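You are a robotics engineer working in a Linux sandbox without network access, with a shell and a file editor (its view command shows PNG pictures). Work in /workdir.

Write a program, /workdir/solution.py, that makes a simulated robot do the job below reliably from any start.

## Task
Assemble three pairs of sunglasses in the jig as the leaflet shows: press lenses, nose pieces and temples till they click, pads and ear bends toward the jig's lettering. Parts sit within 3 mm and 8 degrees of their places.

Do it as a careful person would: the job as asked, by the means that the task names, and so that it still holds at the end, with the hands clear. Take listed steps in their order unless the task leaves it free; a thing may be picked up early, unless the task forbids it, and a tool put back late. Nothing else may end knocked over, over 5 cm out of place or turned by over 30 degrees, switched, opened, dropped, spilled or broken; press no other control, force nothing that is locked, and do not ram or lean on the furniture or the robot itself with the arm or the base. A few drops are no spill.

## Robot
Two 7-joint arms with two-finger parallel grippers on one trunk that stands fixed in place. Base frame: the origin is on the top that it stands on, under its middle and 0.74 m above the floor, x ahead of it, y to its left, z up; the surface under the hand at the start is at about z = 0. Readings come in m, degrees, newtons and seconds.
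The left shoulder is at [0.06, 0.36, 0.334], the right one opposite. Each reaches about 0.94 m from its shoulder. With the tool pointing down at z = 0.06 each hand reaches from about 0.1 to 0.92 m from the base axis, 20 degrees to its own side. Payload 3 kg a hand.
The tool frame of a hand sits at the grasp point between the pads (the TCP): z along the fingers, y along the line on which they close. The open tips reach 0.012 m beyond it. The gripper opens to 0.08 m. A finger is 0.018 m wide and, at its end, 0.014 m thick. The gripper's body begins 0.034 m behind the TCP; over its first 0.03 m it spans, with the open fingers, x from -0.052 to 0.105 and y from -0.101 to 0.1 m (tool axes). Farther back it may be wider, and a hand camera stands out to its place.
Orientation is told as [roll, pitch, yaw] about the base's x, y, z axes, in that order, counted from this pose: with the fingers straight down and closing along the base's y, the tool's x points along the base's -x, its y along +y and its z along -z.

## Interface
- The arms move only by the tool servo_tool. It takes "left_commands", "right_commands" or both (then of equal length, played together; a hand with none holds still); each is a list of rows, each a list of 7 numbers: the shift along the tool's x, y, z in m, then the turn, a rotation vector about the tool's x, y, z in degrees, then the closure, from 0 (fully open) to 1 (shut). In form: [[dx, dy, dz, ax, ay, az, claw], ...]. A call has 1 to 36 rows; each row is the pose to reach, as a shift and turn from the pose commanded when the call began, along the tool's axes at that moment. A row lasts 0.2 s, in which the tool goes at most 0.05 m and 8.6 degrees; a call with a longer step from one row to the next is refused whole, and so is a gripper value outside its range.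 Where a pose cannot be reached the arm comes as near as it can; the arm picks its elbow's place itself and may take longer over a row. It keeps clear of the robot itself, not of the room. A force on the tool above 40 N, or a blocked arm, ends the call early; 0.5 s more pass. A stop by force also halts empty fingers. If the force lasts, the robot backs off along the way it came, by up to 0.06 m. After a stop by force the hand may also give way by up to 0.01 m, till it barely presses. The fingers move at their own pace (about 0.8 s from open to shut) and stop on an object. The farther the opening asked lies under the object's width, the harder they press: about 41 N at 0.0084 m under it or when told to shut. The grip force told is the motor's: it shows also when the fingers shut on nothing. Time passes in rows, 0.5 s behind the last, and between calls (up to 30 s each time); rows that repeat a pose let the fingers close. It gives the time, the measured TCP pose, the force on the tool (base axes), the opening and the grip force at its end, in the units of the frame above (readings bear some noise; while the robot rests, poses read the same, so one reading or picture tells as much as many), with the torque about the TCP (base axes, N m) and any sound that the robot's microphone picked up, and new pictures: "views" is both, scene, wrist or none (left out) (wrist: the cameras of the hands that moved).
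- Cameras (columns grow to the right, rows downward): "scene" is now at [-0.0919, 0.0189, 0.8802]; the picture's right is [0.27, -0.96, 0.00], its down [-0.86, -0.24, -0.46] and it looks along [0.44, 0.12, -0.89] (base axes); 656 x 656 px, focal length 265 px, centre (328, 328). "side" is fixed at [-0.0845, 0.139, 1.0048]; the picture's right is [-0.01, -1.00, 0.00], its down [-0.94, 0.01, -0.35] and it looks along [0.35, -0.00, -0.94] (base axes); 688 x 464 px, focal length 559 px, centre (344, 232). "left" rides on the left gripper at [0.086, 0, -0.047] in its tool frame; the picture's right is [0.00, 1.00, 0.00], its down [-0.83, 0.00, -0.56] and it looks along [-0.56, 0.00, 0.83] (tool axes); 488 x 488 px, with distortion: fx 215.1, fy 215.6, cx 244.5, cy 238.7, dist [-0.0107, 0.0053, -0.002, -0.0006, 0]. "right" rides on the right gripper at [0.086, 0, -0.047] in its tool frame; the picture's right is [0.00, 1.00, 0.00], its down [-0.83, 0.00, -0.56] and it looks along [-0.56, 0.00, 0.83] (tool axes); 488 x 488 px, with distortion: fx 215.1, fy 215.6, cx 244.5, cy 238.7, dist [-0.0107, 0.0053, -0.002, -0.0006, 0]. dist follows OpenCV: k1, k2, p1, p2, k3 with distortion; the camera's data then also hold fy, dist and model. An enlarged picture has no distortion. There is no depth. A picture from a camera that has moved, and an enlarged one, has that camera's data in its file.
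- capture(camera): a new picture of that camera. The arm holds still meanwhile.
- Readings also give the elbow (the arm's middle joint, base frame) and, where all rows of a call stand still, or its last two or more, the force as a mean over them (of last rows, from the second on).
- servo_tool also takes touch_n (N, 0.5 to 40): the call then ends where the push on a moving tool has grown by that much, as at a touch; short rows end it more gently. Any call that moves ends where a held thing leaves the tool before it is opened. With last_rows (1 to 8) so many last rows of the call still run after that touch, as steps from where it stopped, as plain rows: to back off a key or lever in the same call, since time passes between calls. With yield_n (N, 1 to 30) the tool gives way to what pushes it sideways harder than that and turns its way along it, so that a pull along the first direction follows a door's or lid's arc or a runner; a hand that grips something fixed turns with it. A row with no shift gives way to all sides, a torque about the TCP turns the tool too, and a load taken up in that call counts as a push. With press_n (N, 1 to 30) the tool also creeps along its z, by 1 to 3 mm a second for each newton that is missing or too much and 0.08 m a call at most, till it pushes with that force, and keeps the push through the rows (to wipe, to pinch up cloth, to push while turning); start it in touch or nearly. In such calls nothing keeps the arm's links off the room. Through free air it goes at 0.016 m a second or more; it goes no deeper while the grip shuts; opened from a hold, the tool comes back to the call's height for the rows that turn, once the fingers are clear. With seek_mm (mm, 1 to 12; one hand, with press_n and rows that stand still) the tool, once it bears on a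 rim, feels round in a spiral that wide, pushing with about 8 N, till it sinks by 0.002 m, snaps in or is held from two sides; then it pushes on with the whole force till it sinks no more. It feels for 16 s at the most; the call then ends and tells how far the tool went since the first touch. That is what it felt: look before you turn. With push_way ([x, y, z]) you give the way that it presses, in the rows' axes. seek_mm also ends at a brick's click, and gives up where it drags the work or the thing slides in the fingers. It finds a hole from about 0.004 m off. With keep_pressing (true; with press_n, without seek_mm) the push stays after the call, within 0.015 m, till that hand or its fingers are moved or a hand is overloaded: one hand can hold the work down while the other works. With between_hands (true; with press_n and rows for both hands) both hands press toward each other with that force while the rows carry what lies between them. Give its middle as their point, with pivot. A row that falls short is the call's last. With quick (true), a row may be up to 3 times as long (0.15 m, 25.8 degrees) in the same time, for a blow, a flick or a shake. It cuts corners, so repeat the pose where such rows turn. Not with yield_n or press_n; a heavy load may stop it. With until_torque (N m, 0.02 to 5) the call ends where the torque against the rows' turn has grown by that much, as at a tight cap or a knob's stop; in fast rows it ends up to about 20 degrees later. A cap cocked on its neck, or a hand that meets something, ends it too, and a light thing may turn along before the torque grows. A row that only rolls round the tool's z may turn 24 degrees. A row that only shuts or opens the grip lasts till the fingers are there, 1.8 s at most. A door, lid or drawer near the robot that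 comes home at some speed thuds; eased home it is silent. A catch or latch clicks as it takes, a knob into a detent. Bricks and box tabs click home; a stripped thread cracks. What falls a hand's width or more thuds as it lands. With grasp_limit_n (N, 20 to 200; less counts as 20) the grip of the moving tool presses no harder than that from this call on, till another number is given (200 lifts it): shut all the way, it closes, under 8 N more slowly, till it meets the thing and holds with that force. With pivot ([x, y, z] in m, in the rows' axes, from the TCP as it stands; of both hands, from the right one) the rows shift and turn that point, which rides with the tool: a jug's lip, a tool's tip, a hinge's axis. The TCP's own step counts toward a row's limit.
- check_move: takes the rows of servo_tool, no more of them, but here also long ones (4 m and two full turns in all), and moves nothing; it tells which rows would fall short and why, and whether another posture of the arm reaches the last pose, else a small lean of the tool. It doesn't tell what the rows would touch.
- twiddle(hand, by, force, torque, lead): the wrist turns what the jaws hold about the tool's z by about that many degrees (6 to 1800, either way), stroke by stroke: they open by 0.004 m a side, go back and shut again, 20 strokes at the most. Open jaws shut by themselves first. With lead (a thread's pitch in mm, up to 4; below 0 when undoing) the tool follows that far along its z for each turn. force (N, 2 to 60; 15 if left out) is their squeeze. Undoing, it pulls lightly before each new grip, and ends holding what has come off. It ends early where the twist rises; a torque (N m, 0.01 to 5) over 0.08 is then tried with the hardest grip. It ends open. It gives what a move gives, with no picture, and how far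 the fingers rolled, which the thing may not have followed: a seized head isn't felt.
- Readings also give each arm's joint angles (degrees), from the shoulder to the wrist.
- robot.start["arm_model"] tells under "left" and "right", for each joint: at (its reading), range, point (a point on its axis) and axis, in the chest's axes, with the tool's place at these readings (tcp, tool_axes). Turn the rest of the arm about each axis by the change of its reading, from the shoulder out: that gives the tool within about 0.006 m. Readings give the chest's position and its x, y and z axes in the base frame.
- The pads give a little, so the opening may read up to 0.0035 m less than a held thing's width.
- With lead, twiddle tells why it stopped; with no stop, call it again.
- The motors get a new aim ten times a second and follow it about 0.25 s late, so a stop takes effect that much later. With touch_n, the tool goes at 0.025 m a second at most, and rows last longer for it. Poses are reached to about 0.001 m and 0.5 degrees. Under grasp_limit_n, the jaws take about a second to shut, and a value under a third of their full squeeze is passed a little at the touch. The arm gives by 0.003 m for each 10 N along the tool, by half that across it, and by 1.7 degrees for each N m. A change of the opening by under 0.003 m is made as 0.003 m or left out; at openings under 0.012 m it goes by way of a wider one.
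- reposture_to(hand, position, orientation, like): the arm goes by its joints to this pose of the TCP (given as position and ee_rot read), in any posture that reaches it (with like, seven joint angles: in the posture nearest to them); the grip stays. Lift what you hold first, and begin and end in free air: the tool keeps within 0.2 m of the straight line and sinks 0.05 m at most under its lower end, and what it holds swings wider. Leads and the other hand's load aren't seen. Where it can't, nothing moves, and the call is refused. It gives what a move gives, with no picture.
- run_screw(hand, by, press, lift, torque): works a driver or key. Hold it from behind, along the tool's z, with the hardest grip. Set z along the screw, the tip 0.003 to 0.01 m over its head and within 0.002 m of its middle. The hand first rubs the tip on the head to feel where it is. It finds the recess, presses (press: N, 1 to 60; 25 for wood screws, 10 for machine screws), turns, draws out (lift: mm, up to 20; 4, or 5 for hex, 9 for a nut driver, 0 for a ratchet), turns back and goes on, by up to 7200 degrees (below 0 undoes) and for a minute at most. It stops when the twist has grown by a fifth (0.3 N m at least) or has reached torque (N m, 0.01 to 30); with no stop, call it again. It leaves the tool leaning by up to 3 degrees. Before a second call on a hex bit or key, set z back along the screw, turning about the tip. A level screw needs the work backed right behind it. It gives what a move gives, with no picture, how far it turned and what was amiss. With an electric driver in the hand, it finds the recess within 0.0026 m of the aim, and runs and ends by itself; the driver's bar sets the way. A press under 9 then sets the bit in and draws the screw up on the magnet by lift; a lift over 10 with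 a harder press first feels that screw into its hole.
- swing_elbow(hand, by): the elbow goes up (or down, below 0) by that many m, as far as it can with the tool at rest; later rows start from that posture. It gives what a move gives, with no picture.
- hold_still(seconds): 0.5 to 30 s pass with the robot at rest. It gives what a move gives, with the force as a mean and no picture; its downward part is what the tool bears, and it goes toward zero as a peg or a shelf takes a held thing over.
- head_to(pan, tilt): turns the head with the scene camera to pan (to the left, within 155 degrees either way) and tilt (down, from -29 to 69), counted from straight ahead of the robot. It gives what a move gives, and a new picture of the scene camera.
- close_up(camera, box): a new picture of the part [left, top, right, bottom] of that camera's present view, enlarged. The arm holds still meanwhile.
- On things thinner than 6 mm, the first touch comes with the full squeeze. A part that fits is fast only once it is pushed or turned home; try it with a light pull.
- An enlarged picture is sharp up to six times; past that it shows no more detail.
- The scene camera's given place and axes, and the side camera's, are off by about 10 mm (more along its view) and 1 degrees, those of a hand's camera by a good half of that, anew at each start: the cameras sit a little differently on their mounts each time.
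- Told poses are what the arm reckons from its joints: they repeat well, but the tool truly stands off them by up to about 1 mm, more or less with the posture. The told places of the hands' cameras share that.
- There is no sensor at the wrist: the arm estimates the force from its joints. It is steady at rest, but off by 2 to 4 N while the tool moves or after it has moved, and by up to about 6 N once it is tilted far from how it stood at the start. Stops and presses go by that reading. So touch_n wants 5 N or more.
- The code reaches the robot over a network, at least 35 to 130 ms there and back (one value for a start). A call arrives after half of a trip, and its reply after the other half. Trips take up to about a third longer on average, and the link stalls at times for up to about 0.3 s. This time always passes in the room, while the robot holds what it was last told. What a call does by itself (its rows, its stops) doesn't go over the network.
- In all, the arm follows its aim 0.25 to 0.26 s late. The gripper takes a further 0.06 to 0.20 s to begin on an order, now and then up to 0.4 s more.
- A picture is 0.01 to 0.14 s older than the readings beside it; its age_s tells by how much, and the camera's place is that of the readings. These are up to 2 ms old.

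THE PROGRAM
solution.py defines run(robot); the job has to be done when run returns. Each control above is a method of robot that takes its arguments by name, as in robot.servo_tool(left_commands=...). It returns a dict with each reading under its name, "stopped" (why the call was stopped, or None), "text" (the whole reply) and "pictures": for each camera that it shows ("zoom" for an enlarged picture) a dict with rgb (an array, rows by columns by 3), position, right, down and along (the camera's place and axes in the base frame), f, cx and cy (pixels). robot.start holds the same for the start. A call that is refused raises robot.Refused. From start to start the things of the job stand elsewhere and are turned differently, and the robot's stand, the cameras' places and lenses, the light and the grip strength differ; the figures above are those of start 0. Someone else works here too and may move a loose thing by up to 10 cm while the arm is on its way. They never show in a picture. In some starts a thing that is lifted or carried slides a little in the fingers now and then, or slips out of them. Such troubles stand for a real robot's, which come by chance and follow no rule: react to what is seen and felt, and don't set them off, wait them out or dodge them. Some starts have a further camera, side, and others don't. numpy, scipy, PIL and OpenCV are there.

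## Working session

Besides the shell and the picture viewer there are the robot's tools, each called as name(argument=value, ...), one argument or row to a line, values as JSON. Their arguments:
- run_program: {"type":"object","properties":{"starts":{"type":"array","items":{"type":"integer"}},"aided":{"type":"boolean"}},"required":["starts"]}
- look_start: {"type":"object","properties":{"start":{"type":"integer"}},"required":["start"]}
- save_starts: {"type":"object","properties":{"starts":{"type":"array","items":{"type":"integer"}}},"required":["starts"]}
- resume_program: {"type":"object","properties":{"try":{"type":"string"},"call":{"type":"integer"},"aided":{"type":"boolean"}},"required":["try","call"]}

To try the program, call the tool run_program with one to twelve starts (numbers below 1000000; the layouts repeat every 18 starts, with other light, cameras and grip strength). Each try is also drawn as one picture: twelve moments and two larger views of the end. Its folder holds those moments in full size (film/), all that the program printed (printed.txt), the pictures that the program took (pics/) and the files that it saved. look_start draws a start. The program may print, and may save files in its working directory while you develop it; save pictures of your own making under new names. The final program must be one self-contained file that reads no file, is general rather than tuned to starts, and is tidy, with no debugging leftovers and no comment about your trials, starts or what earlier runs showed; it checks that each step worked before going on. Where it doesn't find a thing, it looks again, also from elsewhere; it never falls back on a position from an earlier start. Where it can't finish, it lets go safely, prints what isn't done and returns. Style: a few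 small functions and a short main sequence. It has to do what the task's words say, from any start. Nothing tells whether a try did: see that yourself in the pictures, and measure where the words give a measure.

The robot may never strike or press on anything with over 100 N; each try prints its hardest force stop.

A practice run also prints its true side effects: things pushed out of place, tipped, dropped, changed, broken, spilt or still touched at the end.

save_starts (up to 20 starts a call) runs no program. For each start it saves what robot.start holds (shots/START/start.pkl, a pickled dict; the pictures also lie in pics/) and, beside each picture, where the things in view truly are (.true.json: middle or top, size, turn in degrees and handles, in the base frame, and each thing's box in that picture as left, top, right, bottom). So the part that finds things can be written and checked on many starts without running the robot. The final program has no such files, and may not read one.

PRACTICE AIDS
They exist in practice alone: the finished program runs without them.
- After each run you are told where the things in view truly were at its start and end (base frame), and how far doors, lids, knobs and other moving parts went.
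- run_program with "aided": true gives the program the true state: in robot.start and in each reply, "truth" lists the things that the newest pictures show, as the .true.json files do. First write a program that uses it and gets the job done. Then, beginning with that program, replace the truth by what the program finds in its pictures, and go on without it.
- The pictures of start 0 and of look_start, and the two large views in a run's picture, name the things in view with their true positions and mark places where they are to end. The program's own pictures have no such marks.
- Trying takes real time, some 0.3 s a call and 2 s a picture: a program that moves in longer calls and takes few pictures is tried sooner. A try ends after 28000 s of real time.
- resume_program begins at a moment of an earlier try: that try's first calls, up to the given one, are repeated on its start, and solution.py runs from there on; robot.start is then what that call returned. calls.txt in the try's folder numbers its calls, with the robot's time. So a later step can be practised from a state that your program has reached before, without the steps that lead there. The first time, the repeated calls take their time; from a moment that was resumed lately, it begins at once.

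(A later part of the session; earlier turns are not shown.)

```bash
cd /workdir; cat src/80_job.py; cat src/50_arm.py
```

```text
# ---------------------------------------------------------------- taking and placing

Pick = namedtuple('Pick', 'twin grip stop')
Way = namedtuple('Way', 'grip goal stop')
ABOVE, BACK, ALOFT = shift(z=5), shift(z=-60), shift(420, 0, 480)


def approach_with(room, pose, kind, grip, joints_before):
    return room.approach(pose, hand_boxes(grip.width, grip.opening), joints_before, kind.box, pose @ inv(grip.pose))


def can_pass(grip, second):
    """Tells whether a second hand can come to a gripped part, and the first one leave it, without their touching."""
    pose, steps = inv(grip.pose) @ second.pose, np.linspace(np.eye(4), BACK, 5)
    return all(clearance(ALOFT @ poses, hand_boxes(second.width, second.opening),
                         apply(ALOFT, hand_cloud(round(grip.width), round(grip.opening), step)), 7).min() > 6
               for poses, step in ((pose[None], 15), (pose @ steps, 5), (inv(steps) @ pose, 5)))


class Move:
    """Plans how to bring a part to one of some poses, with one of some leans. A rough move may let it turn."""

    def __init__(self, cell, part, goals, leans, costs=0, rough=False):
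        self.cell, self.part, self.kind, self.goals, self.leans, self.rough = cell, part, part.kind, goals, leans, rough
        self.costs = costs + norm(twist(leans), axis=1)[:, None] / 8
        self.room, self.seconds = cache(lambda arm: cell.room(arm, part)), cache(self.second_grips)

    def can_hold(self, grip):
        """Tells whether a grip keeps the palm off the part, and the whole hand off what is fast in it."""
        boxes = hand_boxes(grip.width, grip.opening)
        return all(clearance(ALOFT @ [grip.pose], hand, apply(ALOFT, cloud))[0] > 0
                   for hand, cloud in ((boxes[:5], self.kind.cloud), (boxes, self.cell.load(self.part))))

    def ends(self, arm, grip):
        """The goals tipped by each lean of the hand, as low as before, and rough costs of them."""
        tipped = self.goals @ (grip.pose @ self.leans @ inv(grip.pose))[:, None]
        tipped[..., 2, 3] += lowest(self.goals, self.kind.hull) - lowest(tipped, self.kind.hull)
        costs = self.costs + reach_estimate(arm, tipped @ grip.pose) + (np.inf if grip.rough > self.rough else 0)
        return costs.ravel(), tipped.reshape(-1, 4, 4)

    def way(self, arm, grip, joints_before):
        """The cheapest (cost, Way) on which an arm sets the part down."""
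        def price(goal):
            offer = approach_with(self.room(arm), above @ goal @ grip.pose, self.kind, grip, joints_before)
            return offer and (offer[0], Way(grip, goal, offer[1]))

        above = shift(z=2 * (self.part is arm.held)) @ ABOVE
        costs, goals = self.ends(arm, grip)
        return cheapest([(costs[k], [goals[k]]) for k in np.argsort(costs)[:40]], price, 2)

    def may_pass(self):
        return self.part.pose[2, 2] < .5 and self.kind is not NOSE and not self.rough

    def second_grips(self, arm):
        """The (cost, Way) pairs that an arm has if the part is passed to it, the cheapest first."""
        offers = [self.way(arm, grip, arm.parked) for grip in self.kind.grips if self.can_hold(grip)]
        return sorted([(6 + cost + way.grip.cost, way) for cost, way in filter(None, offers)], key=first)

    def onward(self, arm, grip, joints_before):
        """The cheapest (cost, Way) from a grip. A part that is not upright may go by the other hand."""
        offer = self.way(arm, grip, joints_before)
        if not offer and self.may_pass():
            offer = next((offer for offer in self.seconds(self.cell.other(arm)) if can_pass(grip, offer[1].grip)), None)
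        return offer

    def pick(self):
        """The best way to take the part for this move, or None. One that is tucked under a front is rather slid out."""
        def hope(arm, grip):
            passes = self.seconds(self.cell.other(arm))[:1] if self.may_pass() else []
            return min([self.ends(arm, grip)[0].min(), *map(first, passes)])

        def price(arm, twin, grip):
            start = approach_with(self.room(arm), part.pose @ twin @ grip.pose, kind, grip, arm.joints)
            end = start and self.can_hold(grip) and self.onward(arm, grip, start[1].joints)
            return end and (start[0] + end[0] - hope(arm, grip), Pick(twin, grip, start[1]))

        part, kind = self.part, self.kind
        if self.cell.tucks(part) and part.tries % 4:
            return None
        rough = part.rough_grips() if self.rough or self.may_pass() else []
        choices, options = [*product(kind.twins, kind.grips), *product([np.eye(4)], rough)], []
        for arm, (twin, grip) in product(self.cell.arms, choices):
            cost = grip.cost + self.cell.switch_cost(arm) + reach_estimate(arm, part.pose @ twin @ grip.pose)
            if cost < np.inf:
                options.append((cost + hope(arm, grip), (arm, twin, grip)))
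        best = cheapest(options, price, 6)


def spot(cell, arm, part, spread, blockers):
    """The pose of a part as it is seen from just before it, or None.

    In the hand's shadow its edges have to do. The clearer it shows, the farther off it may have been found."""
    kind, grain = part.kind, max(part.kind.grain, .35)
    picture = arm.snap(part.middle(), kind.shape.radius + 15, [*cell.blockers(part), *blockers])
    poses = [fit(kind.shape, part.pose, [picture], np.r_[wide * spread[0], wide * spread[1], spread[2:]], grain)
             for wide in (1, 3, 3)]
    marks = [max(merit(kind, pose, [picture]), support(kind.shape, pose, picture, grain) / 3.5) for pose in poses]
    best = np.argmax(np.multiply(marks, (1.4, 1, 1)))
    clarity, distance = marks[best] / kind.sure, norm(apply(poses[best], kind.shape.middle) - part.middle())
    return poses[best] if clarity > .5 and distance < 2.4 * (1 + clarity) * spread[0] else None


def close_on(arm, part, grip, goal):
    """Shuts the fingers on a part, near the tool pose of a grip. Tells whether they hold it."""
    arm.jaws(0, grasp_limit_n=part.kind.force)
    if -max(2.5, grip.width / (3 if grip.rough else 4.5)) < arm.width - grip.width < 2.5:
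        x, _, z = place(inv(goal) @ arm.pose)
        arm.held, arm.grip = part, grip._replace(pose=grip.pose @ shift(x, 0, z), width=arm.width)
        part.was_held = True
    return bool(arm.held)


def take(cell, part, pick):
    """Grips a part and lifts it. A lens lies lower if it is upside down."""
    arm, grip = pick.stop.arm, pick.grip
    cell.go(pick.stop)
    arm.jaws(grip.opening)
    if (pose := spot(cell, arm, part, (1, 1, .5, .5, .5, 1.5, 0), [])) is None:
        arm.failures.append(pick.stop.pose)
        raise Gone(part, 'is no longer where it was')
    goal, deeper = pose @ pick.twin @ grip.pose, 1.2 * part.may_be_flipped()
    if arm.lower(shift(z=-deeper) @ goal) > part.kind.slack + deeper or not close_on(arm, part, grip, goal):
        arm.failures.append(goal)
        arm.release(grip.opening)
    arm.rise(pick.stop.hover[2, 3])
    if not arm.held:
        raise Mishap(f'the fingers missed a {part.kind.name}')
    part.presses = 0


def let_go(arm, stop):
    """Opens the fingers and rises. A part that clings to a pad is taken down again and peeled off."""
    low, cloud = arm.pose, arm.held.cloud() if arm.held else None
    for _ in range(4):
        arm.release(arm.grip.opening)
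        arm.rise(stop.hover[2, 3])
        if cloud is None or clearance(arm.pose[None], hand_boxes(0, 0), cloud)[0] < 1:
            return
        arm.jaws(0)
        if arm.width < 1.5:
            return
        arm.lower(low)
        arm.release(arm.width + 6)
        arm.play(low @ shift(z=2) @ turns('z', (8, 15, 8, 0, -8, -15, -8, 0)))


def seeming_shift(shape, pose, picture):
    """How far off a thing seems in a picture, as a motion in the base frame. It is nothing where it is unclear."""
    grain = .55 if shape is JIG else .3
    seen = fit(shape, pose, [picture], (1.2, 1.2, .5, .15, .15, .3, 0), grain)
    return seen @ inv(pose) if support(shape, seen, picture, grain) > .3 else np.eye(4)


def measure_hold(arm, others=()):
    """Finds how the held part lies in the fingers. With pictures from the side, it also looks for a long slide."""
    part, kind = arm.held, arm.held.kind
    pictures = [arm.snap(part.middle(), kind.shape.radius + 8), *others]
    guesses = [(part.pose, (1, .5, .5, .4, 1.5, 1, 0))]
    guesses += [(shift(z=-slide) @ part.pose, (3, .5, 3, 1.5, 8, 2, 0)) for slide in range(0, 41 if others else 1, 8)]
    poses = [fit(kind.shape, pose, pictures, spread, kind.grain / 1.5, inv(pose) @ arm.pose)
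             for pose, spread in guesses]
    unmoved, *marks = [merit(kind, pose, pictures) for pose in poses]
    part.pose = poses[np.argmax([1.15 * unmoved + .03, *marks])]
    arm.grip = arm.grip._replace(pose=inv(part.pose) @ arm.pose)


def line_up(cell, goal):
    """Measures the held part, and the jig or a lens's front, from above a goal. Returns the goal as found.

    A temple is also seen from the side."""
    arm, part, others = cell.arm, cell.arm.held, []
    fronts = [(front.kind.shape, front.pose) for front in cell.seated_fronts()
              if part.kind in LENS.values() and norm(place(front.pose - goal)) < 40]
    picture = arm.snap(place(goal), 115, [*cell.blockers(), (part.kind.shape, part.pose)])
    error = seeming_shift(*[*fronts, (JIG, cell.jig)][0], picture)
    if part.stands():
        with suppress(Mishap):
            others.append(cell.glance(place(part.pose), 115, arm.pose[:3, 1]))
            others[0].camera = error @ inv(seeming_shift(JIG, cell.jig, others[0])) @ others[0].camera
    if not arm.grip.rough:
        measure_hold(arm, others)
    return error @ goal


def check_side(cell):
    """Holds a lens edge-on before the parked hand's camera, where its bow tells which way up it is."""
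    arm, other, lens = cell.arm, cell.other(cell.arm), cell.arm.held
    shown = frame(place(other.pose @ other.camera)) @ turn('yz', 29, -45 * np.sign(other.base[1])) @ shift(400)
    poses = [pose for pose in shown @ yaws(90) @ arm.grip.pose if abs(pose[:3, 1] @ shown[:3, 0]) < .5]
    offer = cheapest([(reach_estimate(arm, pose), (pose, pose, arm.joints)) for pose in poses], cell.room(arm).posture)
    if not offer:
        raise Mishap(f'a {lens.kind.name} cannot be shown to the camera')
    cell.go(offer[1])
    bows = []
    for tilt in turns('y', range(-9, 10, 3)):
        arm.glide(shown @ tilt @ inv(shown) @ offer[1].pose)
        picture = other.snap(lens.middle(), 40, [arm.outline()])
        pose = fit(lens.kind.shape, lens.pose, [picture], (1.5, 1.5, 1.5, 2, 2, 1, 0), .25)
        bows.append(bow(picture, frame(place(pose), shown[:3, :3]), .75 * arm.width / 2))
    lens.may_have_tumbled = False
    arm.grip = arm.grip._replace(pose=lens.kind.flips[int(min(bows)[1] < 0)] @ arm.grip.pose)
    lens.pose = arm.pose @ inv(arm.grip.pose)


def meeting(cell, second):
    """Stops high above the table at which the idle hand comes to a second grip on the held part."""
    arms, grips = (cell.arm, cell.other(cell.arm)), np.array([cell.arm.grip.pose, second.pose])
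    rooms = [cell.room(arm, cell.arm.held) for arm in arms]
    across = Rotation.align_vectors([(0, -arms[0].base[1], 0)], [grips[0, :3, 2] - grips[1, :3, 2]])[0].as_matrix()
    grips = frame(axes=across) @ shift(*-place(grips).mean(0)) @ grips

    def price(poses):
        offers = [room.posture(pose, pose @ BACK, room.arm.joints) for room, pose in zip(rooms, poses)]
        return all(offers) and (sum(map(first, offers)), [stop for _, stop in offers])

    options = [ALOFT @ roll @ grips for roll in turns('y', range(0, 360, 20))]
    if offer := cheapest([(2 * poses[:, 2, 2].sum(), [poses]) for poses in options], price, 18):
        return offer[1]
    raise Mishap('the hands cannot meet')


def hand_over(cell, second):
    """Passes the held part to the other hand."""
    part, (giving, taking) = cell.arm.held, meeting(cell, second)
    giver, taker = giving.arm, taking.arm
    cell.go(giving)
    giver.glide(giving.pose)
    measure_hold(giver)
    try:
        taker.jaws(second.opening)
        travel(taking, cell.room(taker))
        pose = spot(cell, taker, part, (2, 2, 2, 1, 1, 1, 0), [giver.outline()])
        if pose is None or np.abs(twist(inv(taking.pose) @ pose @ second.pose)).max() > 10:
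            raise Mishap(f'a {part.kind.name} has turned in the fingers')
        goal = pose @ second.pose
        if taker.glide(goal, 3, touch_n=8)['stopped'] or not close_on(taker, part, second, goal):
            raise Mishap(f'a {part.kind.name} could not be passed on')
        cell.arm, giver.held = taker, None
    finally:
        idle = cell.other(cell.arm)
        idle.release(giver.grip.opening if idle is giver else second.opening)
        idle.glide(idle.aim @ BACK, 4)
        cell.park(idle)


def set_on(cell, way, gap):
    """Lowers the held part until it touches within a gap above its goal. Returns the stop that served."""
    arm, kind, (_, goal, stop) = cell.arm, cell.arm.held.kind, way
    cell.go(stop)
    for _ in range(3):
        pose = line_up(cell, goal) @ arm.grip.pose
        if np.abs(twist(inv(stop.pose) @ ABOVE @ pose)).max() > 8:
            if not (offer := approach_with(cell.room(arm), ABOVE @ pose, kind, arm.grip, arm.joints)):
                break
            cell.go(stop := offer[1])
            continue
        try:
            if arm.lower(shift(z=-2) @ pose) < gap + 2 or arm.snapped:
                return stop
        except Gone as gone:
            if gone.part.pose[2, 3] - goal[2, 3] < gap and not gone.part.stands():
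                return stop
            raise
        arm.rise(stop.hover[2, 3])
    arm.failures.append(stop.pose)
    raise Mishap(f'a {kind.name} does not go down')


def deliver(move, gap):
    """Brings the held part to a goal of a move, in this hand or the other. Returns the stop at which it touches."""
    cell = move.cell
    offer = move.onward(cell.arm, cell.arm.grip, cell.arm.joints)
    if not offer:
        raise Mishap(f'a {move.kind.name} cannot be set down as it is held')
    if offer[1].stop.arm is not cell.arm:
        hand_over(cell, offer[1].grip)
    cell.arm.snapped = False
    return set_on(cell, offer[1], gap)


def ground_plan(cell, part, height):
    """The places of all that reaches above a height round a part, to be searched."""
    points = np.vstack([cell.room(arm, part).points for arm in cell.arms])
    return KDTree(points[(points[:, 2] > height) & (points[:, 2] < 200), :2])


def site_costs(cell, part, middles):
    """How awkward some places would be for a part. Chance varies the retries.

    It is bad to be hard to reach, beyond the leaflet's foot, hemmed in, far off, or where it is now."""
    costs = (1, .5) @ np.sort([reach_estimate(arm, frame(middles) @ DOWN) for arm in cell.arms], 0)
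    costs += np.maximum(0, apply(inv(cell.jig @ cell.leaflet), middles)[:, 0] + 20) / 30
    for height, wanted, weight in ((0, 60, 1.5), (10, 55, 4), (40, 150, 6)):
< truncated lines 295-566 >
...l.seated_fronts():
        kind, pictures = front.kind, cell.views(front)
        poses = [fit(kind.shape, front.pose, pictures, spread, kind.grain)
                 for spread in ((1, 1, 1, .5, .5, .5, 0), (2.5, 2, 1.5, 2, 2, 2, 0))]
        marks = [np.mean([support(kind.shape, pose, picture, kind.grain) for picture in pictures]) for pose in poses]
        best = np.argmax(np.multiply(marks, (1.1, 1)))
        if marks[best] < .25 or misfit(front, poses[best]) > 5.5:
            print(f'Trying again: a {kind.name} has left its nest.')
            front.seat, front.pose = None, poses[best]


def open_steps(cell):
    """The seats that are still to be filled, by the leaflet's steps."""
    filled = [part.seat for part in cell.parts]
    return list(filter(None, ([seat for seat in seats if seat not in filled] for seats in STEPS)))


def assemble(cell):
    """Fills the seats step by step, in each step those first that nothing is in the way of.

    The fronts are checked after each step, and when a seat gives trouble."""
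    tries = Counter()

    def trouble(seat):
        goal = seat_pose(cell, seat)
        return tries[seat] // 3 + min([len(in_the_way(cell, part, goal)) for part in loose(cell, seat.kind)], default=9)

    while steps := open_steps(cell):
        seat = min(steps[0], key=trouble)
        tries[seat] += 1 if loose(cell, seat.kind) else 10
        if tries[seat] > 42:
            raise Mishap(f'gave up on a {seat.kind.name}')
        try:
            if tries[seat] % 6:
                work_on(cell, seat)
            if tries[seat] % 6 == 0 or len(open_steps(cell)) < len(steps):
                check_fronts(cell)
        except Mishap as mishap:
            print(f'Trying again: {mishap}.')
            recover(cell, mishap)


def run(robot):
    cell = Cell(robot)
    try:
        cell.prepare()
        assemble(cell)
    except Mishap as mishap:
        print(f'Stopped: {mishap}.')
    undone = [f'{seat.kind.name} of the {seat.colour} pair' for seats in open_steps(cell) for seat in seats]
    print('Not done: ' + ', '.join(undone) if undone else 'All parts are on their seats.')
    with suppress(Mishap):
        cell.park(cell.arm)
# ---------------------------------------------------------------- the arms

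class Mishap(Exception):
    """A step did not go as meant."""


class Gone(Mishap):
    """A part is no longer where it was."""

    def __init__(self, part, how):
        super().__init__(f'a {part.kind.name} {how}')
        self.part = part


class Chain:
    """The kinematics of one arm."""

    def __init__(self, start, name):
        model = start['arm_model'][name]
        chest = frame(np.multiply(start['chest position'], 1000), np.transpose(start['chest axes']))
        self.points = apply(chest, np.multiply(model['point'], 1000))
        self.axes = unit(model['axis'] @ chest[:3, :3].T)
        self.tool = chest @ frame(np.multiply(model['tcp'], 1000), np.transpose(model['tool_axes']))
        self.rest = np.array(model['at'])
        self.low, self.high = np.transpose(model['range']) + [[4], [-4]]
        self.low[1] = -60       # the arm is not to swing back, where nothing is known of the room

    def forward(self, joints):
        """For rows of joint angles: the tool's poses, and points on and directions of the joints' axes."""
        turns = Rotation.from_rotvec((self.axes * (joints - self.rest)[:, :, None]).reshape(-1, 3), degrees=True)
        axes, offset, points, ways = np.eye(3)[None].repeat(len(joints), 0), 0, [], []
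        for point, axis, rotation in zip(self.points, self.axes, turns.as_matrix().reshape(-1, 7, 3, 3).swapaxes(0, 1)):
            points.append(axes @ point + offset)
            ways.append(axes @ axis)
            axes = axes @ rotation
            offset = points[-1] - axes @ point
        return frame(offset, axes) @ self.tool, np.stack(points, 1), np.stack(ways, 1)

    def solve(self, pose, joints, rounds=30):
        """Moves rows of joint angles toward a tool pose. Returns them, and which of them reach it."""
        for _ in range(rounds):
            tools, points, ways = self.forward(joints)
            angles = Rotation.from_matrix(pose[:3, :3] @ tools[:, :3, :3].swapaxes(1, 2)).as_rotvec()
            errors = np.c_[place(pose) - place(tools), 200 * angles]
            if np.abs(errors).max() < .5:
                break
            effects = np.concatenate([np.cross(ways, place(tools)[:, None] - points), 200 * ways], 2)
            weights = np.tile([1, 1, .3, 1, 1, 1, 1], (len(joints), 1))
            for _ in range(2):
                weighted = effects * weights[:, :, None]
                pulls = np.linalg.solve(weighted.swapaxes(1, 2) @ effects + 100 * np.eye(6), errors[:, :, None])
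                steps = np.degrees(weighted @ pulls)[:, :, 0]
                weights = np.where(np.where(steps < 0, joints <= self.low, joints >= self.high), .001, weights)
            joints = np.clip(joints + steps / np.maximum(1, np.abs(steps).max(1)[:, None] / 25), self.low, self.high)
        return joints, np.abs(errors).max(1) < 1

    def postures(self, pose):
        """Rows of joint angles that reach a tool pose."""
        sign, (x, y, _) = self.axes[0, 2], place(pose) - self.points[0]
        bends = [(0, 0, 40), (25, 0, 40), (-25, 0, 40), (0, 70, 15), (0, -70, 15)]
        bends += [(elbow, wrist, -15) for elbow in (-30, 0, 30) for wrist in (-140, 140)]
        seeds = np.array([(sign * np.degrees(np.arctan2(y, x)), 10, a, 130, b, c, 0) for a, b, c in bends])
        roll = inv(self.forward(seeds)[0]) @ pose
        seeds[:, 6] = (sign * np.degrees(np.arctan2(roll[:, 1, 0] - roll[:, 0, 1], roll[:, 0, 0] + roll[:, 1, 1]))
                       + 225) % 360 - 225
        joints, reached = self.solve(pose, seeds)
        return joints[reached]

    def strain(self, joints):
        """How awkward postures are: twisted, or near the joints' ends."""
        room = np.minimum(joints - self.low, self.high - joints)
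        return np.abs(joints[:, 4]) / 100 + np.abs(joints[:, 2]) / 60 + np.maximum(0, 1.5 - room / 8).sum(1)

    def bones(self, joints):
        """The middles of balls that fill the arm from the shoulder to the wrist, for rows of joint angles."""
        tools, points, ways = (np.swapaxes(array, 0, 1) for array in self.forward(joints))
        shoulder = [points[1] + side * ways[1] for side in (-70, 0, 70)]
        elbow = [points[2], points[3] - 55 * ways[3], points[3] + 55 * ways[3]]
        forearm = np.linspace(points[3], points[4], 5)
        bulge = forearm[3:] + 72 * np.sign(self.axes[0, 2]) * ways[5]      # the two arms mirror each other
        wrist = [*bulge, points[6] - 107 * tools[:3, :, 2].T, points[6]]
        return np.stack([*shoulder, *np.linspace(points[1], points[2], 4)[1:-1], *elbow, *forearm, *wrist], 1)


def hand_boxes(narrow, wide):
    """The room that the hand takes with its jaws between two openings, as low and high corners in the tool frame."""
    boxes = [(-24, -105, -100, 24, 105, -32), (-36, -50, -110, 36, 50, -42), (-48, -48, -200, 48, 48, -97),
             (-56, -19, -88, -28, 19, -40), (30, -21, -103, 113, 21, -42)]
    for half, inner, outer, back, tip in ((5.5, 0, 14.5, 0, 12), (8.8, 0, 15, -7, 9.5), (10, 8, 21, -16, -6),
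                                          (10.5, 13, 27, -37, -16)):
        near, far = narrow / 2 + inner, wide / 2 + outer
        boxes += [(-half, near, back, half, far, tip), (-half, -far, back, half, -near, tip)]
    return np.reshape(boxes, (-1, 2, 3))


@cache
def hand_cloud(narrow, wide, step):
    return Shape(*[box(*corners.T.ravel()) for corners in hand_boxes(narrow, wide)]).cloud(step)


BALL = 70 * unit(Shape(box(-1, 1, -1, 1, -1, 1)).cloud(.5))


def camera_pose(shot):
    axes = Rotation.from_matrix(np.transpose([shot['right'], shot['down'], shot['along']])).as_matrix()
    return frame(np.multiply(shot['position'], 1000), axes)


class Arm:
    """One arm with its gripper and camera."""

    def __init__(self, robot, name):
        self.robot, self.name, self.chain = robot, name, Chain(robot.start, name)
        self.lens = robot.start['pictures'][name]
        self.mount, self.grey, self.claw, self.snapped = np.eye(4), 160, 0, False
        self.held, self.grip, self.failures, self.trail = None, None, [], []
        self.read(robot.start)
        self.aim, self.camera = self.pose, inv(self.pose) @ camera_pose(self.lens)
        self.base = self.chain.points[0, :2]
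        self.foot = Shape(solid(lathe(*self.base, [(100, 0), (100, 20), (82, 50), (82, 420)], 40))).cloud(15)
        self.parking = shift(350, self.base[1], 700) @ DOWN
        postures = self.chain.postures(self.parking)
        self.parked = postures[self.chain.strain(postures).argmin()]

    def read(self, reply):
        position, angles = np.multiply(reply[f'{self.name}_position'], 1000), reply[f'{self.name}_ee_rot']
        self.pose = frame(position) @ turn('xyz', *angles) @ DOWN
        self.joints = np.array(reply[f'{self.name}_joint angles'])
        self.width, self.push = reply[f'{self.name}_gripper_width'] * 1000, reply[f'{self.name}_contact_force'][2]
        self.snapped |= 'snap' in reply['text']
        if self.held:
            self.held.pose = self.pose @ inv(self.grip.pose)
            if self.width < 1.2 or 'left the tool' in reply['text']:
                part, self.held, self.aim = self.held, None, self.pose
                raise Gone(part, 'slipped out of the fingers')
            if self.width < self.grip.width - (6 if self.grip.rough else self.held.kind.leeway):
                self.grip, self.aim = self.grip._replace(width=self.width, rough=True), self.pose
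                raise Mishap(f'a {self.held.kind.name} has turned in the fingers')
        return reply

    def body(self, joints):
        """Points on the arm and its hand in a posture."""
        bones, tool = self.chain.bones(joints[None])[0], self.chain.forward(joints[None])[0][0]
        return np.vstack([self.foot, *bones[:, None] + BALL, apply(tool, hand_cloud(0, 80, 15))])

    def play(self, poses, **options):
        """Leads the tool through poses, one a row."""
        rows = np.c_[twist(inv(self.aim) @ np.array(poses)) / ([1000] * 3 + [1] * 3), np.full(len(poses), self.claw)]
        try:
            reply = self.read(self.robot.servo_tool(**{f'{self.name}_commands': rows.tolist()}, **options))
        except self.robot.Refused:
            raise Mishap(f'the {self.name} arm refused a move') from None
        strayed = reply['stopped'] or norm(place(poses[-1]) - place(self.pose)) > 1.5
        self.aim = self.pose if strayed else poses[-1]
        return reply

    def glide(self, goal, step=12, **options):
        """Moves the tool in a straight line."""
        way = twist(inv(self.aim) @ goal)
        count = int(np.clip(np.ceil(max(norm(way[:3]) / step, norm(way[3:]) / 4)), 1, 35))
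        return self.play([*self.aim @ untwist(np.linspace(0, way, count + 1)[1:]), goal], **options)

    def lower(self, goal):
        """Moves over a pose, then gently down to it or to a touch. Returns how far above it the tool ends."""
        self.glide(shift(z=self.aim[2, 3] - goal[2, 3]) @ goal)
        if self.aim[2, 3] - goal[2, 3] < 25 or not self.glide(shift(z=18) @ goal, 4, touch_n=8)['stopped']:
            self.glide(goal, 1.2, touch_n=6)
        return self.pose[2, 3] - goal[2, 3]

    def rise(self, height):
        """Lifts the tool straight up to a height."""
        for _ in range(2):
            if self.pose[2, 3] < height - 3:
                self.glide(shift(z=height - self.aim[2, 3]) @ self.aim, 8)

    def jaws(self, opening, **options):
        claw = float(np.clip(1 - opening / 80, 0, 1))
        if claw != self.claw or options:
            self.claw = claw
            self.play([self.aim] * 2, **options)

    def release(self, opening):
        """Slackens the grip before it opens, so that the pads do not flick a light part away."""
        self.held = None
        self.jaws(self.width)
        self.jaws(opening)

    def press(self):
        """Pushes down harder and harder, then eases off. Tells whether something snapped.

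        The arm gives sideways as it pushes. Bare fingertips are led back, or they would drag the part round."""
        way, start = (-self.aim[2, :3]).tolist(), self.pose
        pushes = [(0, dict(press_n=force, push_way=way)) for force in range(6, 31, 4)] + [(1.2, {}), (1, {}), (4, {})]
        for depth, options in pushes:
            x, y, _ = place(start - self.pose) * (self.held is None)
            if self.snapped or self.play([shift(x, y, -depth) @ self.aim] * 4, **options)['stopped']:
                break
        if self.push > 8:
            self.glide(shift(z=(self.push - 4) / 3) @ self.aim, 1.5)
        return self.snapped

    def swing(self, joints, pose=None, halve=True):
        """Goes by the joints to a posture, or leads the tool along the same way. Tells whether it got there."""
        pose = self.chain.forward(joints[None])[0][0] if pose is None else pose
        goal = dict(position=(place(pose) / 1000).tolist(), orientation=roll_pitch_yaw(pose @ DOWN).tolist())
        try:
            reply = self.read(self.robot.reposture_to(hand=self.name, like=joints.tolist(), **goal))
            self.aim = self.pose if reply['stopped'] else pose
        except self.robot.Refused:
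            if np.abs(joints - self.joints)[[2, 4]].max() > 30:
                return halve and self.swing((self.joints + joints) / 2, None, False) and self.swing(joints, pose, False)
            reply = self.play([*self.chain.forward(np.linspace(self.joints, joints, 31)[1:-1])[0], pose, pose])
        if reply['stopped']:
            self.failures.append(pose)
            raise Mishap(f'the {self.name} arm was stopped on its way')
        return norm(place(self.pose) - place(pose)) < 5

    def outline(self):
        """The hand as a (shape, pose) pair."""
        return Shape(*finger_solids(self.width), box(-21, 21, -102, 102, -100, -36)), self.pose

    def snap(self, point=None, radius=0, blockers=()):
        """An enlarged picture of what lies within a radius of a point, or of the whole view."""
        lens, size = self.lens, len(self.lens['rgb'])
        corner, side = np.zeros(2), size
        if point is not None:
            local = apply(inv(self.pose @ self.camera @ self.mount), point)[0]
            side = np.clip(2 * lens['f'] * radius * norm(local) / local[2] ** 2, size / 6, size)
            corner = np.clip(local[:2] / local[2] * lens['f'] + (lens['cx'], lens['cy']) - side / 2, 0, size - side)
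        window = [int(v) for v in (*corner, *corner + side)]
        shot = self.robot.close_up(camera=self.name, box=window)['pictures']['zoom']
        return Picture(shot['rgb'], camera_pose(shot) @ self.mount, shot['f'], np.array([shot['cx'], shot['cy']]) - .5,
                       self.grey, [self.outline(), *blockers])
```

```bash
cd /workdir; cat src/70_cell.py
```

```text
# ---------------------------------------------------------------- looking about

POLE = Shape(solid(lathe(-20, 0, [(75, 0), (75, 900)]))).cloud(15)
SPOTS = [(x, y, 14) for y in range(-375, 376, 150) for x in (-200, -50, 100)]
SPOTS += [(250, y, 14) for y in (375, 225, -225, -375)] + [(x, 510, 14) for x in (-200, -50, 100, 250)]
SPOTS += [(-330, y, 14) for y in range(-375, 511, 150)]


class Cell:
    """The two arms, and what is known of the things before them. One arm works while the other is parked."""

    def __init__(self, robot):
        self.arms = [Arm(robot, name) for name in ('left', 'right')]
        self.arm, self.jig, self.leaflet, self.heights = None, None, None, None
        self.fixtures, self.parts = np.zeros((0, 3)), []

    def room(self, arm, passed=None):
        """The room that an arm has, once the other one has made way if it can."""
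        clouds = [part.cloud() for part in self.parts if not {part, self.front_of(part)} & {passed, arm.held}]
        other = self.other(arm)
        body = other.body(other.parked if other is self.arm and other.held in (None, passed) else other.joints)
        return Room(arm, np.vstack([self.fixtures, POLE, *clouds, self.overhangs(), arm.foot, body]))

    def other(self, arm):
        return self.arms[arm is self.arms[0]]

    def front_of(self, part):
        """The front that a part is fast in, or else the part itself."""
        return next((front for front in self.parts if part.seat and front.kind is FRONT[part.seat.colour]), part)

    def load(self, front):
        """The points of the parts that are fast in a front, in its own frame."""
        seats = [part.seat for part in self.parts if part is not front and self.front_of(part) is front]
        clouds = [seat.kind.cloud + seat.place - (ROWS[seat.colour], 0, 13) for seat in seats]
        return np.vstack([np.zeros((0, 3)), *clouds])

    def seated_fronts(self):
        return [part for part in self.parts if part.seat and part.kind in FRONT.values()]

    def overhangs(self):
        """Points just outside the lower edges of the seated fronts, which overhang their nests and tip at a touch."""
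        edges = [apply(front.pose, front.kind.cloud * (1.07, 1, 1)) for front in self.seated_fronts()]
        return np.vstack([np.zeros((0, 3)), *[points[points[:, 2] < 14] for points in edges]])

    def tucks(self, part):
        """Tells whether a part may reach under a seated front."""
        points = part.cloud()
        return points[:, 2].min() < 12 and (KDTree(self.overhangs()).query(points[points[:, 2] < 15.5])[0] < 4).any()

    def blockers(self, passed=None):
        """The tall things that may hide something, as (shape, pose) pairs."""
        temples = [(part.kind.shape, part.pose) for part in self.parts
                   if part.stands() and part not in (passed, self.arm.held)]
        return [(LEAFLET, self.jig @ self.leaflet), (HOLDERS, self.jig), *temples]

    def park(self, arm):
        travel(Stop(arm, arm.parking, arm.parking, arm.parked), self.room(arm))

    def go(self, stop):
        if self.arm and stop.arm is not self.arm:
            self.park(self.arm)
        self.arm = stop.arm
        travel(stop, self.room(stop.arm))

    def switch_cost(self, arm):
        return 0 if arm is self.arm else 1.5

    def viewpoint(self, point, radius, distance, slant=0, heading=None, unlike=(), arms=None, turning=150):
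        """A stop from which a camera sees a ball: at about a slant and a heading, and unlike some pictures."""
        options, room = [], cache(self.room)
        for arm, yaw, pitch, aside in product(arms or self.arms, yaws(45), (-15, 0, 17, 34), (0, -17, -34)):
            attitude = yaw @ turn('y', pitch) @ DOWN
            camera = attitude @ arm.camera @ arm.mount
            sight = (camera @ turn('x', -aside))[:3, 2]
            pose = frame(point - distance * sight - place(camera)) @ attitude
            if abs(aside) + np.degrees(np.arctan(radius / distance)) < 47:
                cost = sum(8 * np.exp(-(angle(sight, point - place(other.camera)) / 25) ** 2) for other in unlike)
                cost += abs(angle(-sight, UP) - slant) / 20 + norm(twist(inv(arm.pose) @ pose)[3:]) / turning
                cost += 0 if heading is None else angle(sight * (1, 1, 0), heading) / 30 - 4 * sight[2]
                options.append((cost + reach_estimate(arm, pose) + self.switch_cost(arm), (arm, pose)))

        def price(arm, pose):
            return room(arm).around_hand(pose[None], 30)[0] > 25 and room(arm).posture(pose, pose, arm.joints)

        if offer := cheapest(options, price):
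            return offer[1]
        if distance < 450:
            return self.viewpoint(point, radius, 1.25 * distance, slant, heading, unlike, arms, turning)
        raise Mishap('no camera can be brought to a place')

    def look(self, point, radius, distance, passed=None, **wishes):
        """Brings a camera to a ball and takes a picture of it. A view that cannot be reached gives way to another."""
        try:
            self.go(self.viewpoint(point, radius, distance, **wishes))
        except Mishap:
            self.go(self.viewpoint(point, radius, distance, **wishes))
        return self.arm.snap(point, radius, self.blockers(passed))

    def glance(self, point, radius, line):
        """A picture of a ball along a level line, taken by the idle arm while the working one stays."""
        arm = self.other(self.arm)
        heading = line * np.sign(line[:2] @ (point[:2] - arm.base))
        try:
            travel(self.viewpoint(point, radius, 340, 50, heading, arms=[arm]), self.room(arm))
            return arm.snap(point, radius, [*self.blockers(), self.arm.outline()])
        finally:
            self.park(arm)

    def set_jig(self, pose):
        self.jig, self.heights = pose, relief([(STATION, pose)])
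        leaflet = apply(self.leaflet, LEAFLET.cloud(6))
        cloud = np.vstack([STATION.cloud(3), HOLDERS.cloud(3), SURROUNDINGS.cloud(15), leaflet])
        self.fixtures = apply(pose, cloud[cloud[:, 2] > 1])

    def find_station(self):
        """Finds the jig with its trays, and the leaflet behind it, in views from high up."""
        pictures, found = [], []
        for y in (100, -100, 300, -300):
            point = np.array([430, y, 10])
            self.go(self.viewpoint(point, 500, 550))
            pictures.append(self.arm.snap())
            for pose in matches(STATION, (0, 9), yaws(4), pictures[-1], point, 350, 4)[:3]:
                pose = fit(STATION, pose, pictures[-1:], (6, 6, 6, 1, 1, 2, 6), 2)
                found.append((support(STATION, pose, pictures[-1], 2), pose))
            mark, pose = max(found, key=first)
            if mark > .45 and y < 0:
                break
        if mark < .3:
            raise Mishap('the jig was not found')
        sheets = [fit(SHEET, pose @ shift(x, y), pictures, (8, 15, .1, .1, .1, 3, 0), 2, np.eye(4))
                  for x, y in product((145, 170), range(-140, 141, 35))]
        sheet = max(sheets, key=lambda sheet: sum(support(SHEET, sheet, picture, 2) for picture in pictures))
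        self.leaflet = level(inv(pose) @ sheet, 0)
        self.set_jig(level(pose, 0))
        self.parts = [Part(TEMPLE['cream'], self.jig @ slot, 0) for slot in RACK]

    def calibrate(self, arm):
        """Finds how a hand's camera truly sits, from views of the jig and of the fingers."""
        pictures, views, greys = [], [], []
        while len(views) < 6 and len(pictures) < 9:
            pictures.append(self.look(place(self.jig), 175, 290, slant=30, unlike=pictures, arms=[arm]))
            pose = fit(JIG, self.jig, pictures[-1:], (8, 8, 8, 1, 1, 1, 4), .8)
            pose = polish(JIG, pose, pictures[-1:], (10, 10, 10, 3, 3, 3, 0), .55)
            if support(JIG, pose, pictures[-1], .55) > .5:
                views.append((pictures[-1].camera, pose))
                greys.append(np.median(skin_colours(NESTS, pose, pictures[-1]), 0))
        if len(views) < 4:
            raise Mishap(f'the {arm.name} camera does not show the jig')
        mount, _ = solve_mount(self.jig, views, [])
        arm.jaws(30)
        picture, fingers = arm.snap(place(arm.pose), 30), Shape(*finger_solids(30))
        picture.camera, picture.blockers = inv(arm.pose) @ picture.camera, []
        pose = fit(fingers, picture.camera @ inv(picture.camera @ mount), [picture], (1, 1, 1, 1, 1, 1, 0), .2)
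        pose = polish(fingers, pose, [picture], (5, 5, 5, 2, 2, 2, 0), .15)
        arm.mount, jig = solve_mount(self.jig, views, [(picture.camera, pose)])
        arm.grey = np.median(greys, 0)
        arm.jaws(80)
        self.set_jig(jig)

    def read_rack(self):
        """Tells which temples stand in the rack."""
        middle, pictures = apply(self.jig, HOLDERS.middle + (0, 10, 60))[0], []
        for _ in range(2):
            pictures.append(self.look(middle, 150, 320, slant=45, unlike=pictures))
            pictures[-1].blockers = pictures[-1].blockers[:3]
        self.parts = [part for part in self.parts if part.seat or not part.stands()]
        for slot in RACK:
            pose = fit(TEMPLE['cream'].shape, self.jig @ slot, pictures, (.4, .4, .3, .7, .7, .7, 0), .6, np.eye(4))
            choices = [Part(kind, pose, merit(kind, pose, pictures)) for kind in TEMPLE.values()]
            part = max(choices, key=lambda choice: choice.merit)
            if part.merit > part.kind.sure / 2:
                self.parts.append(part)

    def is_known(self, found, passed=None, within=10):
        return any(part.kind is found.kind and part is not passed and norm(part.middle() - found.middle()) < within
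                   for part in self.parts)

    def buries(self, part):
        """Tells whether a part would stick in the jig, a tray or the leaflet."""
        x, y, z = apply(inv(self.jig @ self.leaflet), part.cloud()).T
        depth = -np.quantile(relief([(STATION, self.jig)], 0)(part.cloud()), .1)
        return depth > 4.5 or np.mean((abs(y) < 215) & (x > .58 * z)) > .3

    def views(self, part):
        """Pictures of a lying part from two sides. A lens that stands on its edge is seen by its faces."""
        radius, normal, pictures = part.kind.shape.radius, part.pose[:3, 2], []
        on_edge = part.kind in LENS.values() and abs(normal[2]) < .4
        for turning, side in ((150, 1), (40, -1)):
            pictures.append(self.look(part.middle(), radius + 22, radius + 170, part, slant=15, unlike=pictures,
                                      heading=side * normal if on_edge else None, turning=turning))
        return pictures

    def inspect(self, part):
        """Measures a lying part. Tells whether it was there. One that is known already need not show as well."""
        kind, middle, pictures = part.kind, part.middle(), self.views(part)
        needed = kind.sure * (.7 if part in self.parts else 1)
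        if kind in LENS.values() and norm(middle - place(self.jig)) < 150:
            pictures += [silhouette(picture, kind.tint) for picture in pictures]
        found = sightings(kind, pictures, middle, 20, 1, [part.pose])
        found = [new for new in found if new.merit > needed and not self.is_known(new, part) and not self.buries(new)]
        if found:
            gap = self.heights(found[0].cloud()).min()
            part.pose, part.merit = shift(z=-max(gap, -1.5) * (gap < 2.5)) @ found[0].pose, found[0].merit
        return bool(found)

    def missing(self):
        known = [part.kind for part in self.parts if not part.is_doubtful()]
        return [kind for kind in KINDS if known.count(kind) < kind.count]

    def scan(self, spot):
        """Looks for the missing parts round a spot, and more closely at those that are unclear or tilted."""
        picture = self.look(spot, 165, 380)
        for kind in self.missing():
            doubted = []
            for part in sightings(kind, [picture], spot, 80, kind.count):
                fresh = all(norm(part.middle() - middle) > 15 for middle in doubted) and not self.is_known(part)
                if fresh and part.merit > .6 * kind.sure and kind in self.missing():
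                    doubted.append(part.middle())
                    plain = part.merit > 1.6 * kind.sure and abs(part.pose[2, 2]) > .95 and not self.buries(part)
                    if plain and not self.is_known(part, within=40) or self.inspect(part):
                        self.parts.append(part)

    def search(self, near=None, stray=45):
        """Looks over the table, from near a point on, until all parts are known."""
        if set(self.missing()) & set(TEMPLE.values()):
            self.read_rack()
        spots = apply(self.jig @ shift(*rng.uniform(-stray, stray, 2)), SPOTS)
        for spot in spots if near is None else spots[np.argsort(norm(spots - near, axis=1))]:
            if self.missing() and spot[0] > 0:
                with suppress(Mishap):
                    self.scan(spot)

    def prepare(self):
        for arm in self.arms:
            arm.rise(450)
        for arm in self.arms:
            self.park(arm)
        self.find_station()
        for arm in sorted(self.arms, key=self.switch_cost):
            self.calibrate(arm)
        self.search(stray=0)
        for part in self.parts:
            part.may_have_tumbled = False
```

```bash
cd /workdir; cat src/60_plan.py; ls runs/046_start117 runs/046_start117/*
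```

```text
# ---------------------------------------------------------------- planning

Stop = namedtuple('Stop', 'arm pose hover joints')
CORNERS = np.indices((2, 2, 2)).reshape(3, -1).T
PALM = np.vstack([low + CORNERS[1::2] * (high - low) for low, high in hand_boxes(0, 0)[:5]])
KNUCKLES, BERTH = ((0, -62, -70), (0, 62, -70)), 141.5     # the robot keeps these that far from its feet's axes


def clearance(poses, boxes, obstacles, cap=15, table=0):
    """For each pose of some boxes, their distance from the table and from obstacle points, up to a cap."""
    room = np.full(len(poses), float(cap))
    for low, high in boxes:
        corners = apply(poses, low + CORNERS * (high - low)).reshape(len(poses), 8, 3)
        room = np.minimum(room, corners[:, :, 2].min(1) - table)
        near = obstacles
        for axis in (2, 1, 0):
            span = corners[..., axis]
            near = near[(near[:, axis] > span.min() - cap) & (near[:, axis] < span.max() + cap)]
        if len(near):
            beyond = np.abs(apply(shift(*-(low + high) / 2) @ inv(poses), near)) - (high - low) / 2
            room = np.minimum(room, (norm(np.maximum(beyond, 0), axis=2) + np.minimum(beyond.max(2), 0)).min(1))
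    return room


def relief(things, shave=2):
    """A function that tells how far points lie above the table, or above (shape, pose) pairs shaved at their sides."""
    heights = np.zeros((2000, 2000), np.float32)
    triangles = np.vstack([apply(pose, shape.triangles) for shape, pose in things])
    for corners in triangles[np.argsort(triangles[:, :, 2].mean(1))]:
        cv2.fillConvexPoly(heights, np.int32(corners[:, :2] + 1000.5), corners[:, 2].mean())
    heights = cv2.erode(heights, np.ones((2 * shave + 1, 2 * shave + 1)))
    return lambda points: points[..., 2] - sample(heights, points[..., :2] + 1000)


class Room:
    """The free room round one arm, among obstacle points."""

    def __init__(self, arm, obstacles):
        self.arm, self.points = arm, obstacles
        self.tall = KDTree(obstacles[(obstacles[:, 2] > 23) & (norm(obstacles[:, :2] - arm.base, axis=1) > 105)])

    def around_arm(self, joints):
        """For each row of joint angles, the distance of the elbow, forearm and wrist from everything."""
        bones = self.arm.chain.bones(joints)[:, 5:]
        beside = np.hypot(norm(bones[:, :, :2] - self.arm.base * (1, -1), axis=2), np.maximum(bones[:, :, 2] - 400, 0))
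        nearest, _ = self.tall.query(bones, distance_upper_bound=80)
        return np.min([bones[:, :, 2] - 25, beside - 102, nearest], (0, 2)) - 58

    def around_hand(self, poses, cap=15):
        """For each tool pose, the distance of the hand as it is now, with its load, from everything."""
        arm = self.arm
        room = clearance(poses, hand_boxes(arm.width, arm.width), self.points, cap)
        if arm.held:
            room = np.minimum(room, clearance(poses @ inv(arm.grip.pose), arm.held.kind.box, self.points, cap))
        return room

    def along(self, path):
        """For each row of joint angles, the distances of the hand with its load and of the arm from everything."""
        pieces = np.array_split(self.arm.chain.forward(path)[0], len(path) // 10 + 1)
        return np.c_[np.concatenate([self.around_hand(poses) for poses in pieces]), self.around_arm(path)]

    def posture(self, pose, hover, joints_before):
        """The cheapest (cost, Stop) that lets the arm go straight between a hover pose and a pose."""
        chain = self.arm.chain
        high = chain.postures(hover) if norm(place(pose) - chain.points[0]) < 1000 else []
        if not len(high):
            return None
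        low, usable = chain.solve(pose, high)
        room = self.around_arm(np.vstack([high, low])).reshape(2, -1).min(0)
        usable &= (np.abs(high - low).max(1) < 40) & (room > 0) & (np.maximum(np.abs(high), np.abs(low))[:, 2] < 47)
        costs = (chain.strain(high) + chain.strain(low)) / 2 + np.abs(high - joints_before).max(1) / 300
        costs = np.where(usable, costs + np.maximum(0, 1 - room / 20), np.inf)
        return (costs.min(), Stop(self.arm, pose, hover, high[costs.argmin()])) if usable.any() else None

    def approach(self, pose, hand, joints_before, load=None, load_pose=None):
        """The cheapest (cost, Stop) for coming straight down to a pose with the boxes of a hand and of its load."""
        points = self.points[norm(self.points[:, :2] - place(pose)[:2], axis=1) < 240]
        if clearance(pose[None], hand, points, 1)[0] < .2:
            return None
        line = frame(np.outer(np.arange(8, 210, 8), UP))
        way = room = clearance(line @ pose, hand, points)
        if load is not None:
            overhead = points[points[:, 2] > max(35, place(pose)[2] - 20)]
            way = np.minimum(way, clearance(line @ load_pose, load, overhead, table=-np.inf))
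            room = np.minimum(room, clearance(line @ load_pose, load, points))
        room = np.where(np.minimum.accumulate(way) > .2, room, 0)[4:]
        heights = np.nonzero(room > np.clip(room.max() - 1, 5, 12))[0] + 4
        offer = self.posture(pose, line[heights[0]] @ pose, joints_before) if len(heights) else None
        snugness = 2 - clearance(shift(z=2) @ pose[None], hand, points, 2)[0]
        return offer and (offer[0] + heights[0] / 15 + 1.2 * snugness, offer[1])


def cheapest(options, price, enough=4):
    """Prices (estimate, option) pairs, the most hopeful first. Returns the best (cost, result), or None."""
    offers = []
    for estimate, option in sorted(options, key=first):
        if len(offers) >= enough or estimate >= min(map(first, offers), default=np.inf):
            break
        if offer := price(*option):
            offers.append((estimate + offer[0], offer[1]))
    return min(offers, key=first, default=None)


def reach_estimate(arm, poses):
    """A rough cost of tool poses, from their lean, their distances from the shoulders and the failures near them."""
    bases, ends = arm.base * [(1, 1), (1, -1)], apply(poses, KNUCKLES)
    own, other = (norm(place(poses)[..., :2] - base, axis=-1) for base in bases)
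    clear = np.all([(norm(ends[..., :2] - base, axis=-1) > BERTH) | (ends[..., 2] > 450) for base in bases], (0, -1))
    failures = sum((norm(place(poses - old), axis=-1) < 30) & (norm((poses - old)[..., :3, :3], axis=(-2, -1)) < .4)
                   for old in arm.failures)
    awkward = np.maximum(0, 330 - own) / 50 + np.maximum(0, own - 680) / 80 + np.maximum(0, 300 - other) / 100
    lean = angle(-poses[..., :3, 2], UP)
    usable = clear & (lean < 82) & (lowest(poses, PALM) > 0) & (failures < 2)
    return np.where(usable, lean / 25 + awkward + 3 * failures, np.inf)


def waypoints(route, step):
    """The postures along a route after its first, at most a step apart in each joint but the last."""
    counts = np.ceil(np.abs(np.diff(route, axis=0) * ([1] * 6 + [.6])).max(1) / step + 1e-9).astype(int)
    return np.vstack([np.linspace(a, b, count + 1)[1:] for a, b, count in zip(route, route[1:], counts)])


def stepping_stones(arm, goal):
    """Yields postures to go by on the way to a goal, the plainest first: the way it came is one."""
    def lifted(joints, height):
        pose = arm.chain.forward(joints[None])[0][0]
        return arm.chain.solve(shift(z=max(0, height - pose[2, 3])) @ pose, joints[None], 8)[0][0]

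    for height in (100, 160, 230, 320, 420):
        yield from (lifted(joints, height) for joints in (arm.joints, goal, (arm.joints + goal) / 2))
    yield from arm.trail
    for _ in range(300):
        blend = rng.dirichlet((.5, .5, .2)) @ (arm.joints, goal, arm.parked) + rng.normal(size=7) * rng.uniform(3, 25)
        yield lifted(np.clip(blend, arm.chain.low, arm.chain.high), rng.uniform(50, 400))


def find_route(room, goal, plain=True):
    """A list of postures that leads clear of everything from the arm's present one to a goal, or None."""
    def clear(a, b):
        return all((room.along(waypoints([a, b], step)) > need).all() for step in (8, 1.5))

    start = room.arm.joints
    need = np.minimum(room.along(np.array([start, goal])).min(0) - 3, 10)
    if plain and clear(start, goal):
        return [start, goal]
    trees = [[start]], [[goal]]
    for stone in islice(stepping_stones(room.arm, goal), 0 if plain else 15, None):
        nearest = [sorted(tree, key=lambda path: norm(path[-1] - stone) + 40 * len(path))[:3] for tree in trees]
        links = [next((path + [stone] for path in paths if clear(path[-1], stone)), None) for paths in nearest]
        if all(links):
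            return links[0] + links[1][-2::-1]
        for tree, link in zip(trees, links):
            tree += [link] if link else []
    return None


def travel(stop, room):
    """Takes the arm to the stop's hover pose by a way that is clear of the obstacles."""
    for plain in (True, False, False):
        route = find_route(room, stop.joints, plain)
        if route and all(stop.arm.swing(joints) for joints in waypoints(route, 45)[:-1]):
            if stop.arm.swing(stop.joints, stop.hover):
                stop.arm.trail = [*route[-2::-1], *stop.arm.trail][:12]
                return
    stop.arm.failures.append(stop.pose)
    raise Mishap(f'the {stop.arm.name} arm found no way')


runs/046_start117/calls.txt
runs/046_start117/film.png
runs/046_start117/log.txt
runs/046_start117/printed.txt
runs/046_start117/solution.py
runs/046_start117/start.pkl

runs/046_start117:
calls.txt
film
film.png
log.txt
pics
printed.txt
solution.py
start.pkl

runs/046_start117/film:
00_0s.png
01_0s.png
02_5s.png
03_5s.png
04_5s.png
05_5s.png
06_11s.png
07_11s.png
08_11s.png
09_11s.png
10_11s.png
11_11s.png

runs/046_start117/pics:
000_left.json
000_left.png
000_right.json
000_right.png
000_scene.json
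000_scene.png
000_side.json
000_side.png
```

look_start(
  start=117,
)

```text
t: 0.0
left_position: [0.4492, 0.1831, 0.3178]
left_ee_rot: [0.0, 0.0, 0.0]
left_contact_force: [0.0, 0.0, 0.0]
left_torque: [0.0, 0.0, 0.0]
left_gripper_width: 0.08
left_finger_force: 0.0
left_joint angles: [57.2, -23.2, -31.0, 141.6, -13.7, 59.3, 35.3]
left_elbow: [0.064, 0.4332, 0.6519]
right_position: [0.6289, -0.2748, 0.2907]
right_ee_rot: [0.0, 0.0, 0.0]
right_contact_force: [0.0, 0.0, 0.0]
right_torque: [0.0, 0.0, 0.0]
right_gripper_width: 0.08
right_finger_force: 0.0
right_joint angles: [5.9, 7.0, 2.7, 116.1, -0.4, 57.0, 8.8]
right_elbow: [0.179, -0.3441, 0.6381]
chest position: [-0.0, -0.0001, 0.3339]
chest axes: [[1.0, -0.0002, 0.0], [0.0002, 1.0, 0.0], [0.0, 0.0, 1.0]]
head pan, tilt: [0.0, 65.5]
pictures: runs/047_start117/pics/000_scene.png, runs/047_start117/pics/000_right.png, runs/047_start117/pics/000_left.png, runs/047_start117/pics/000_side.png
```

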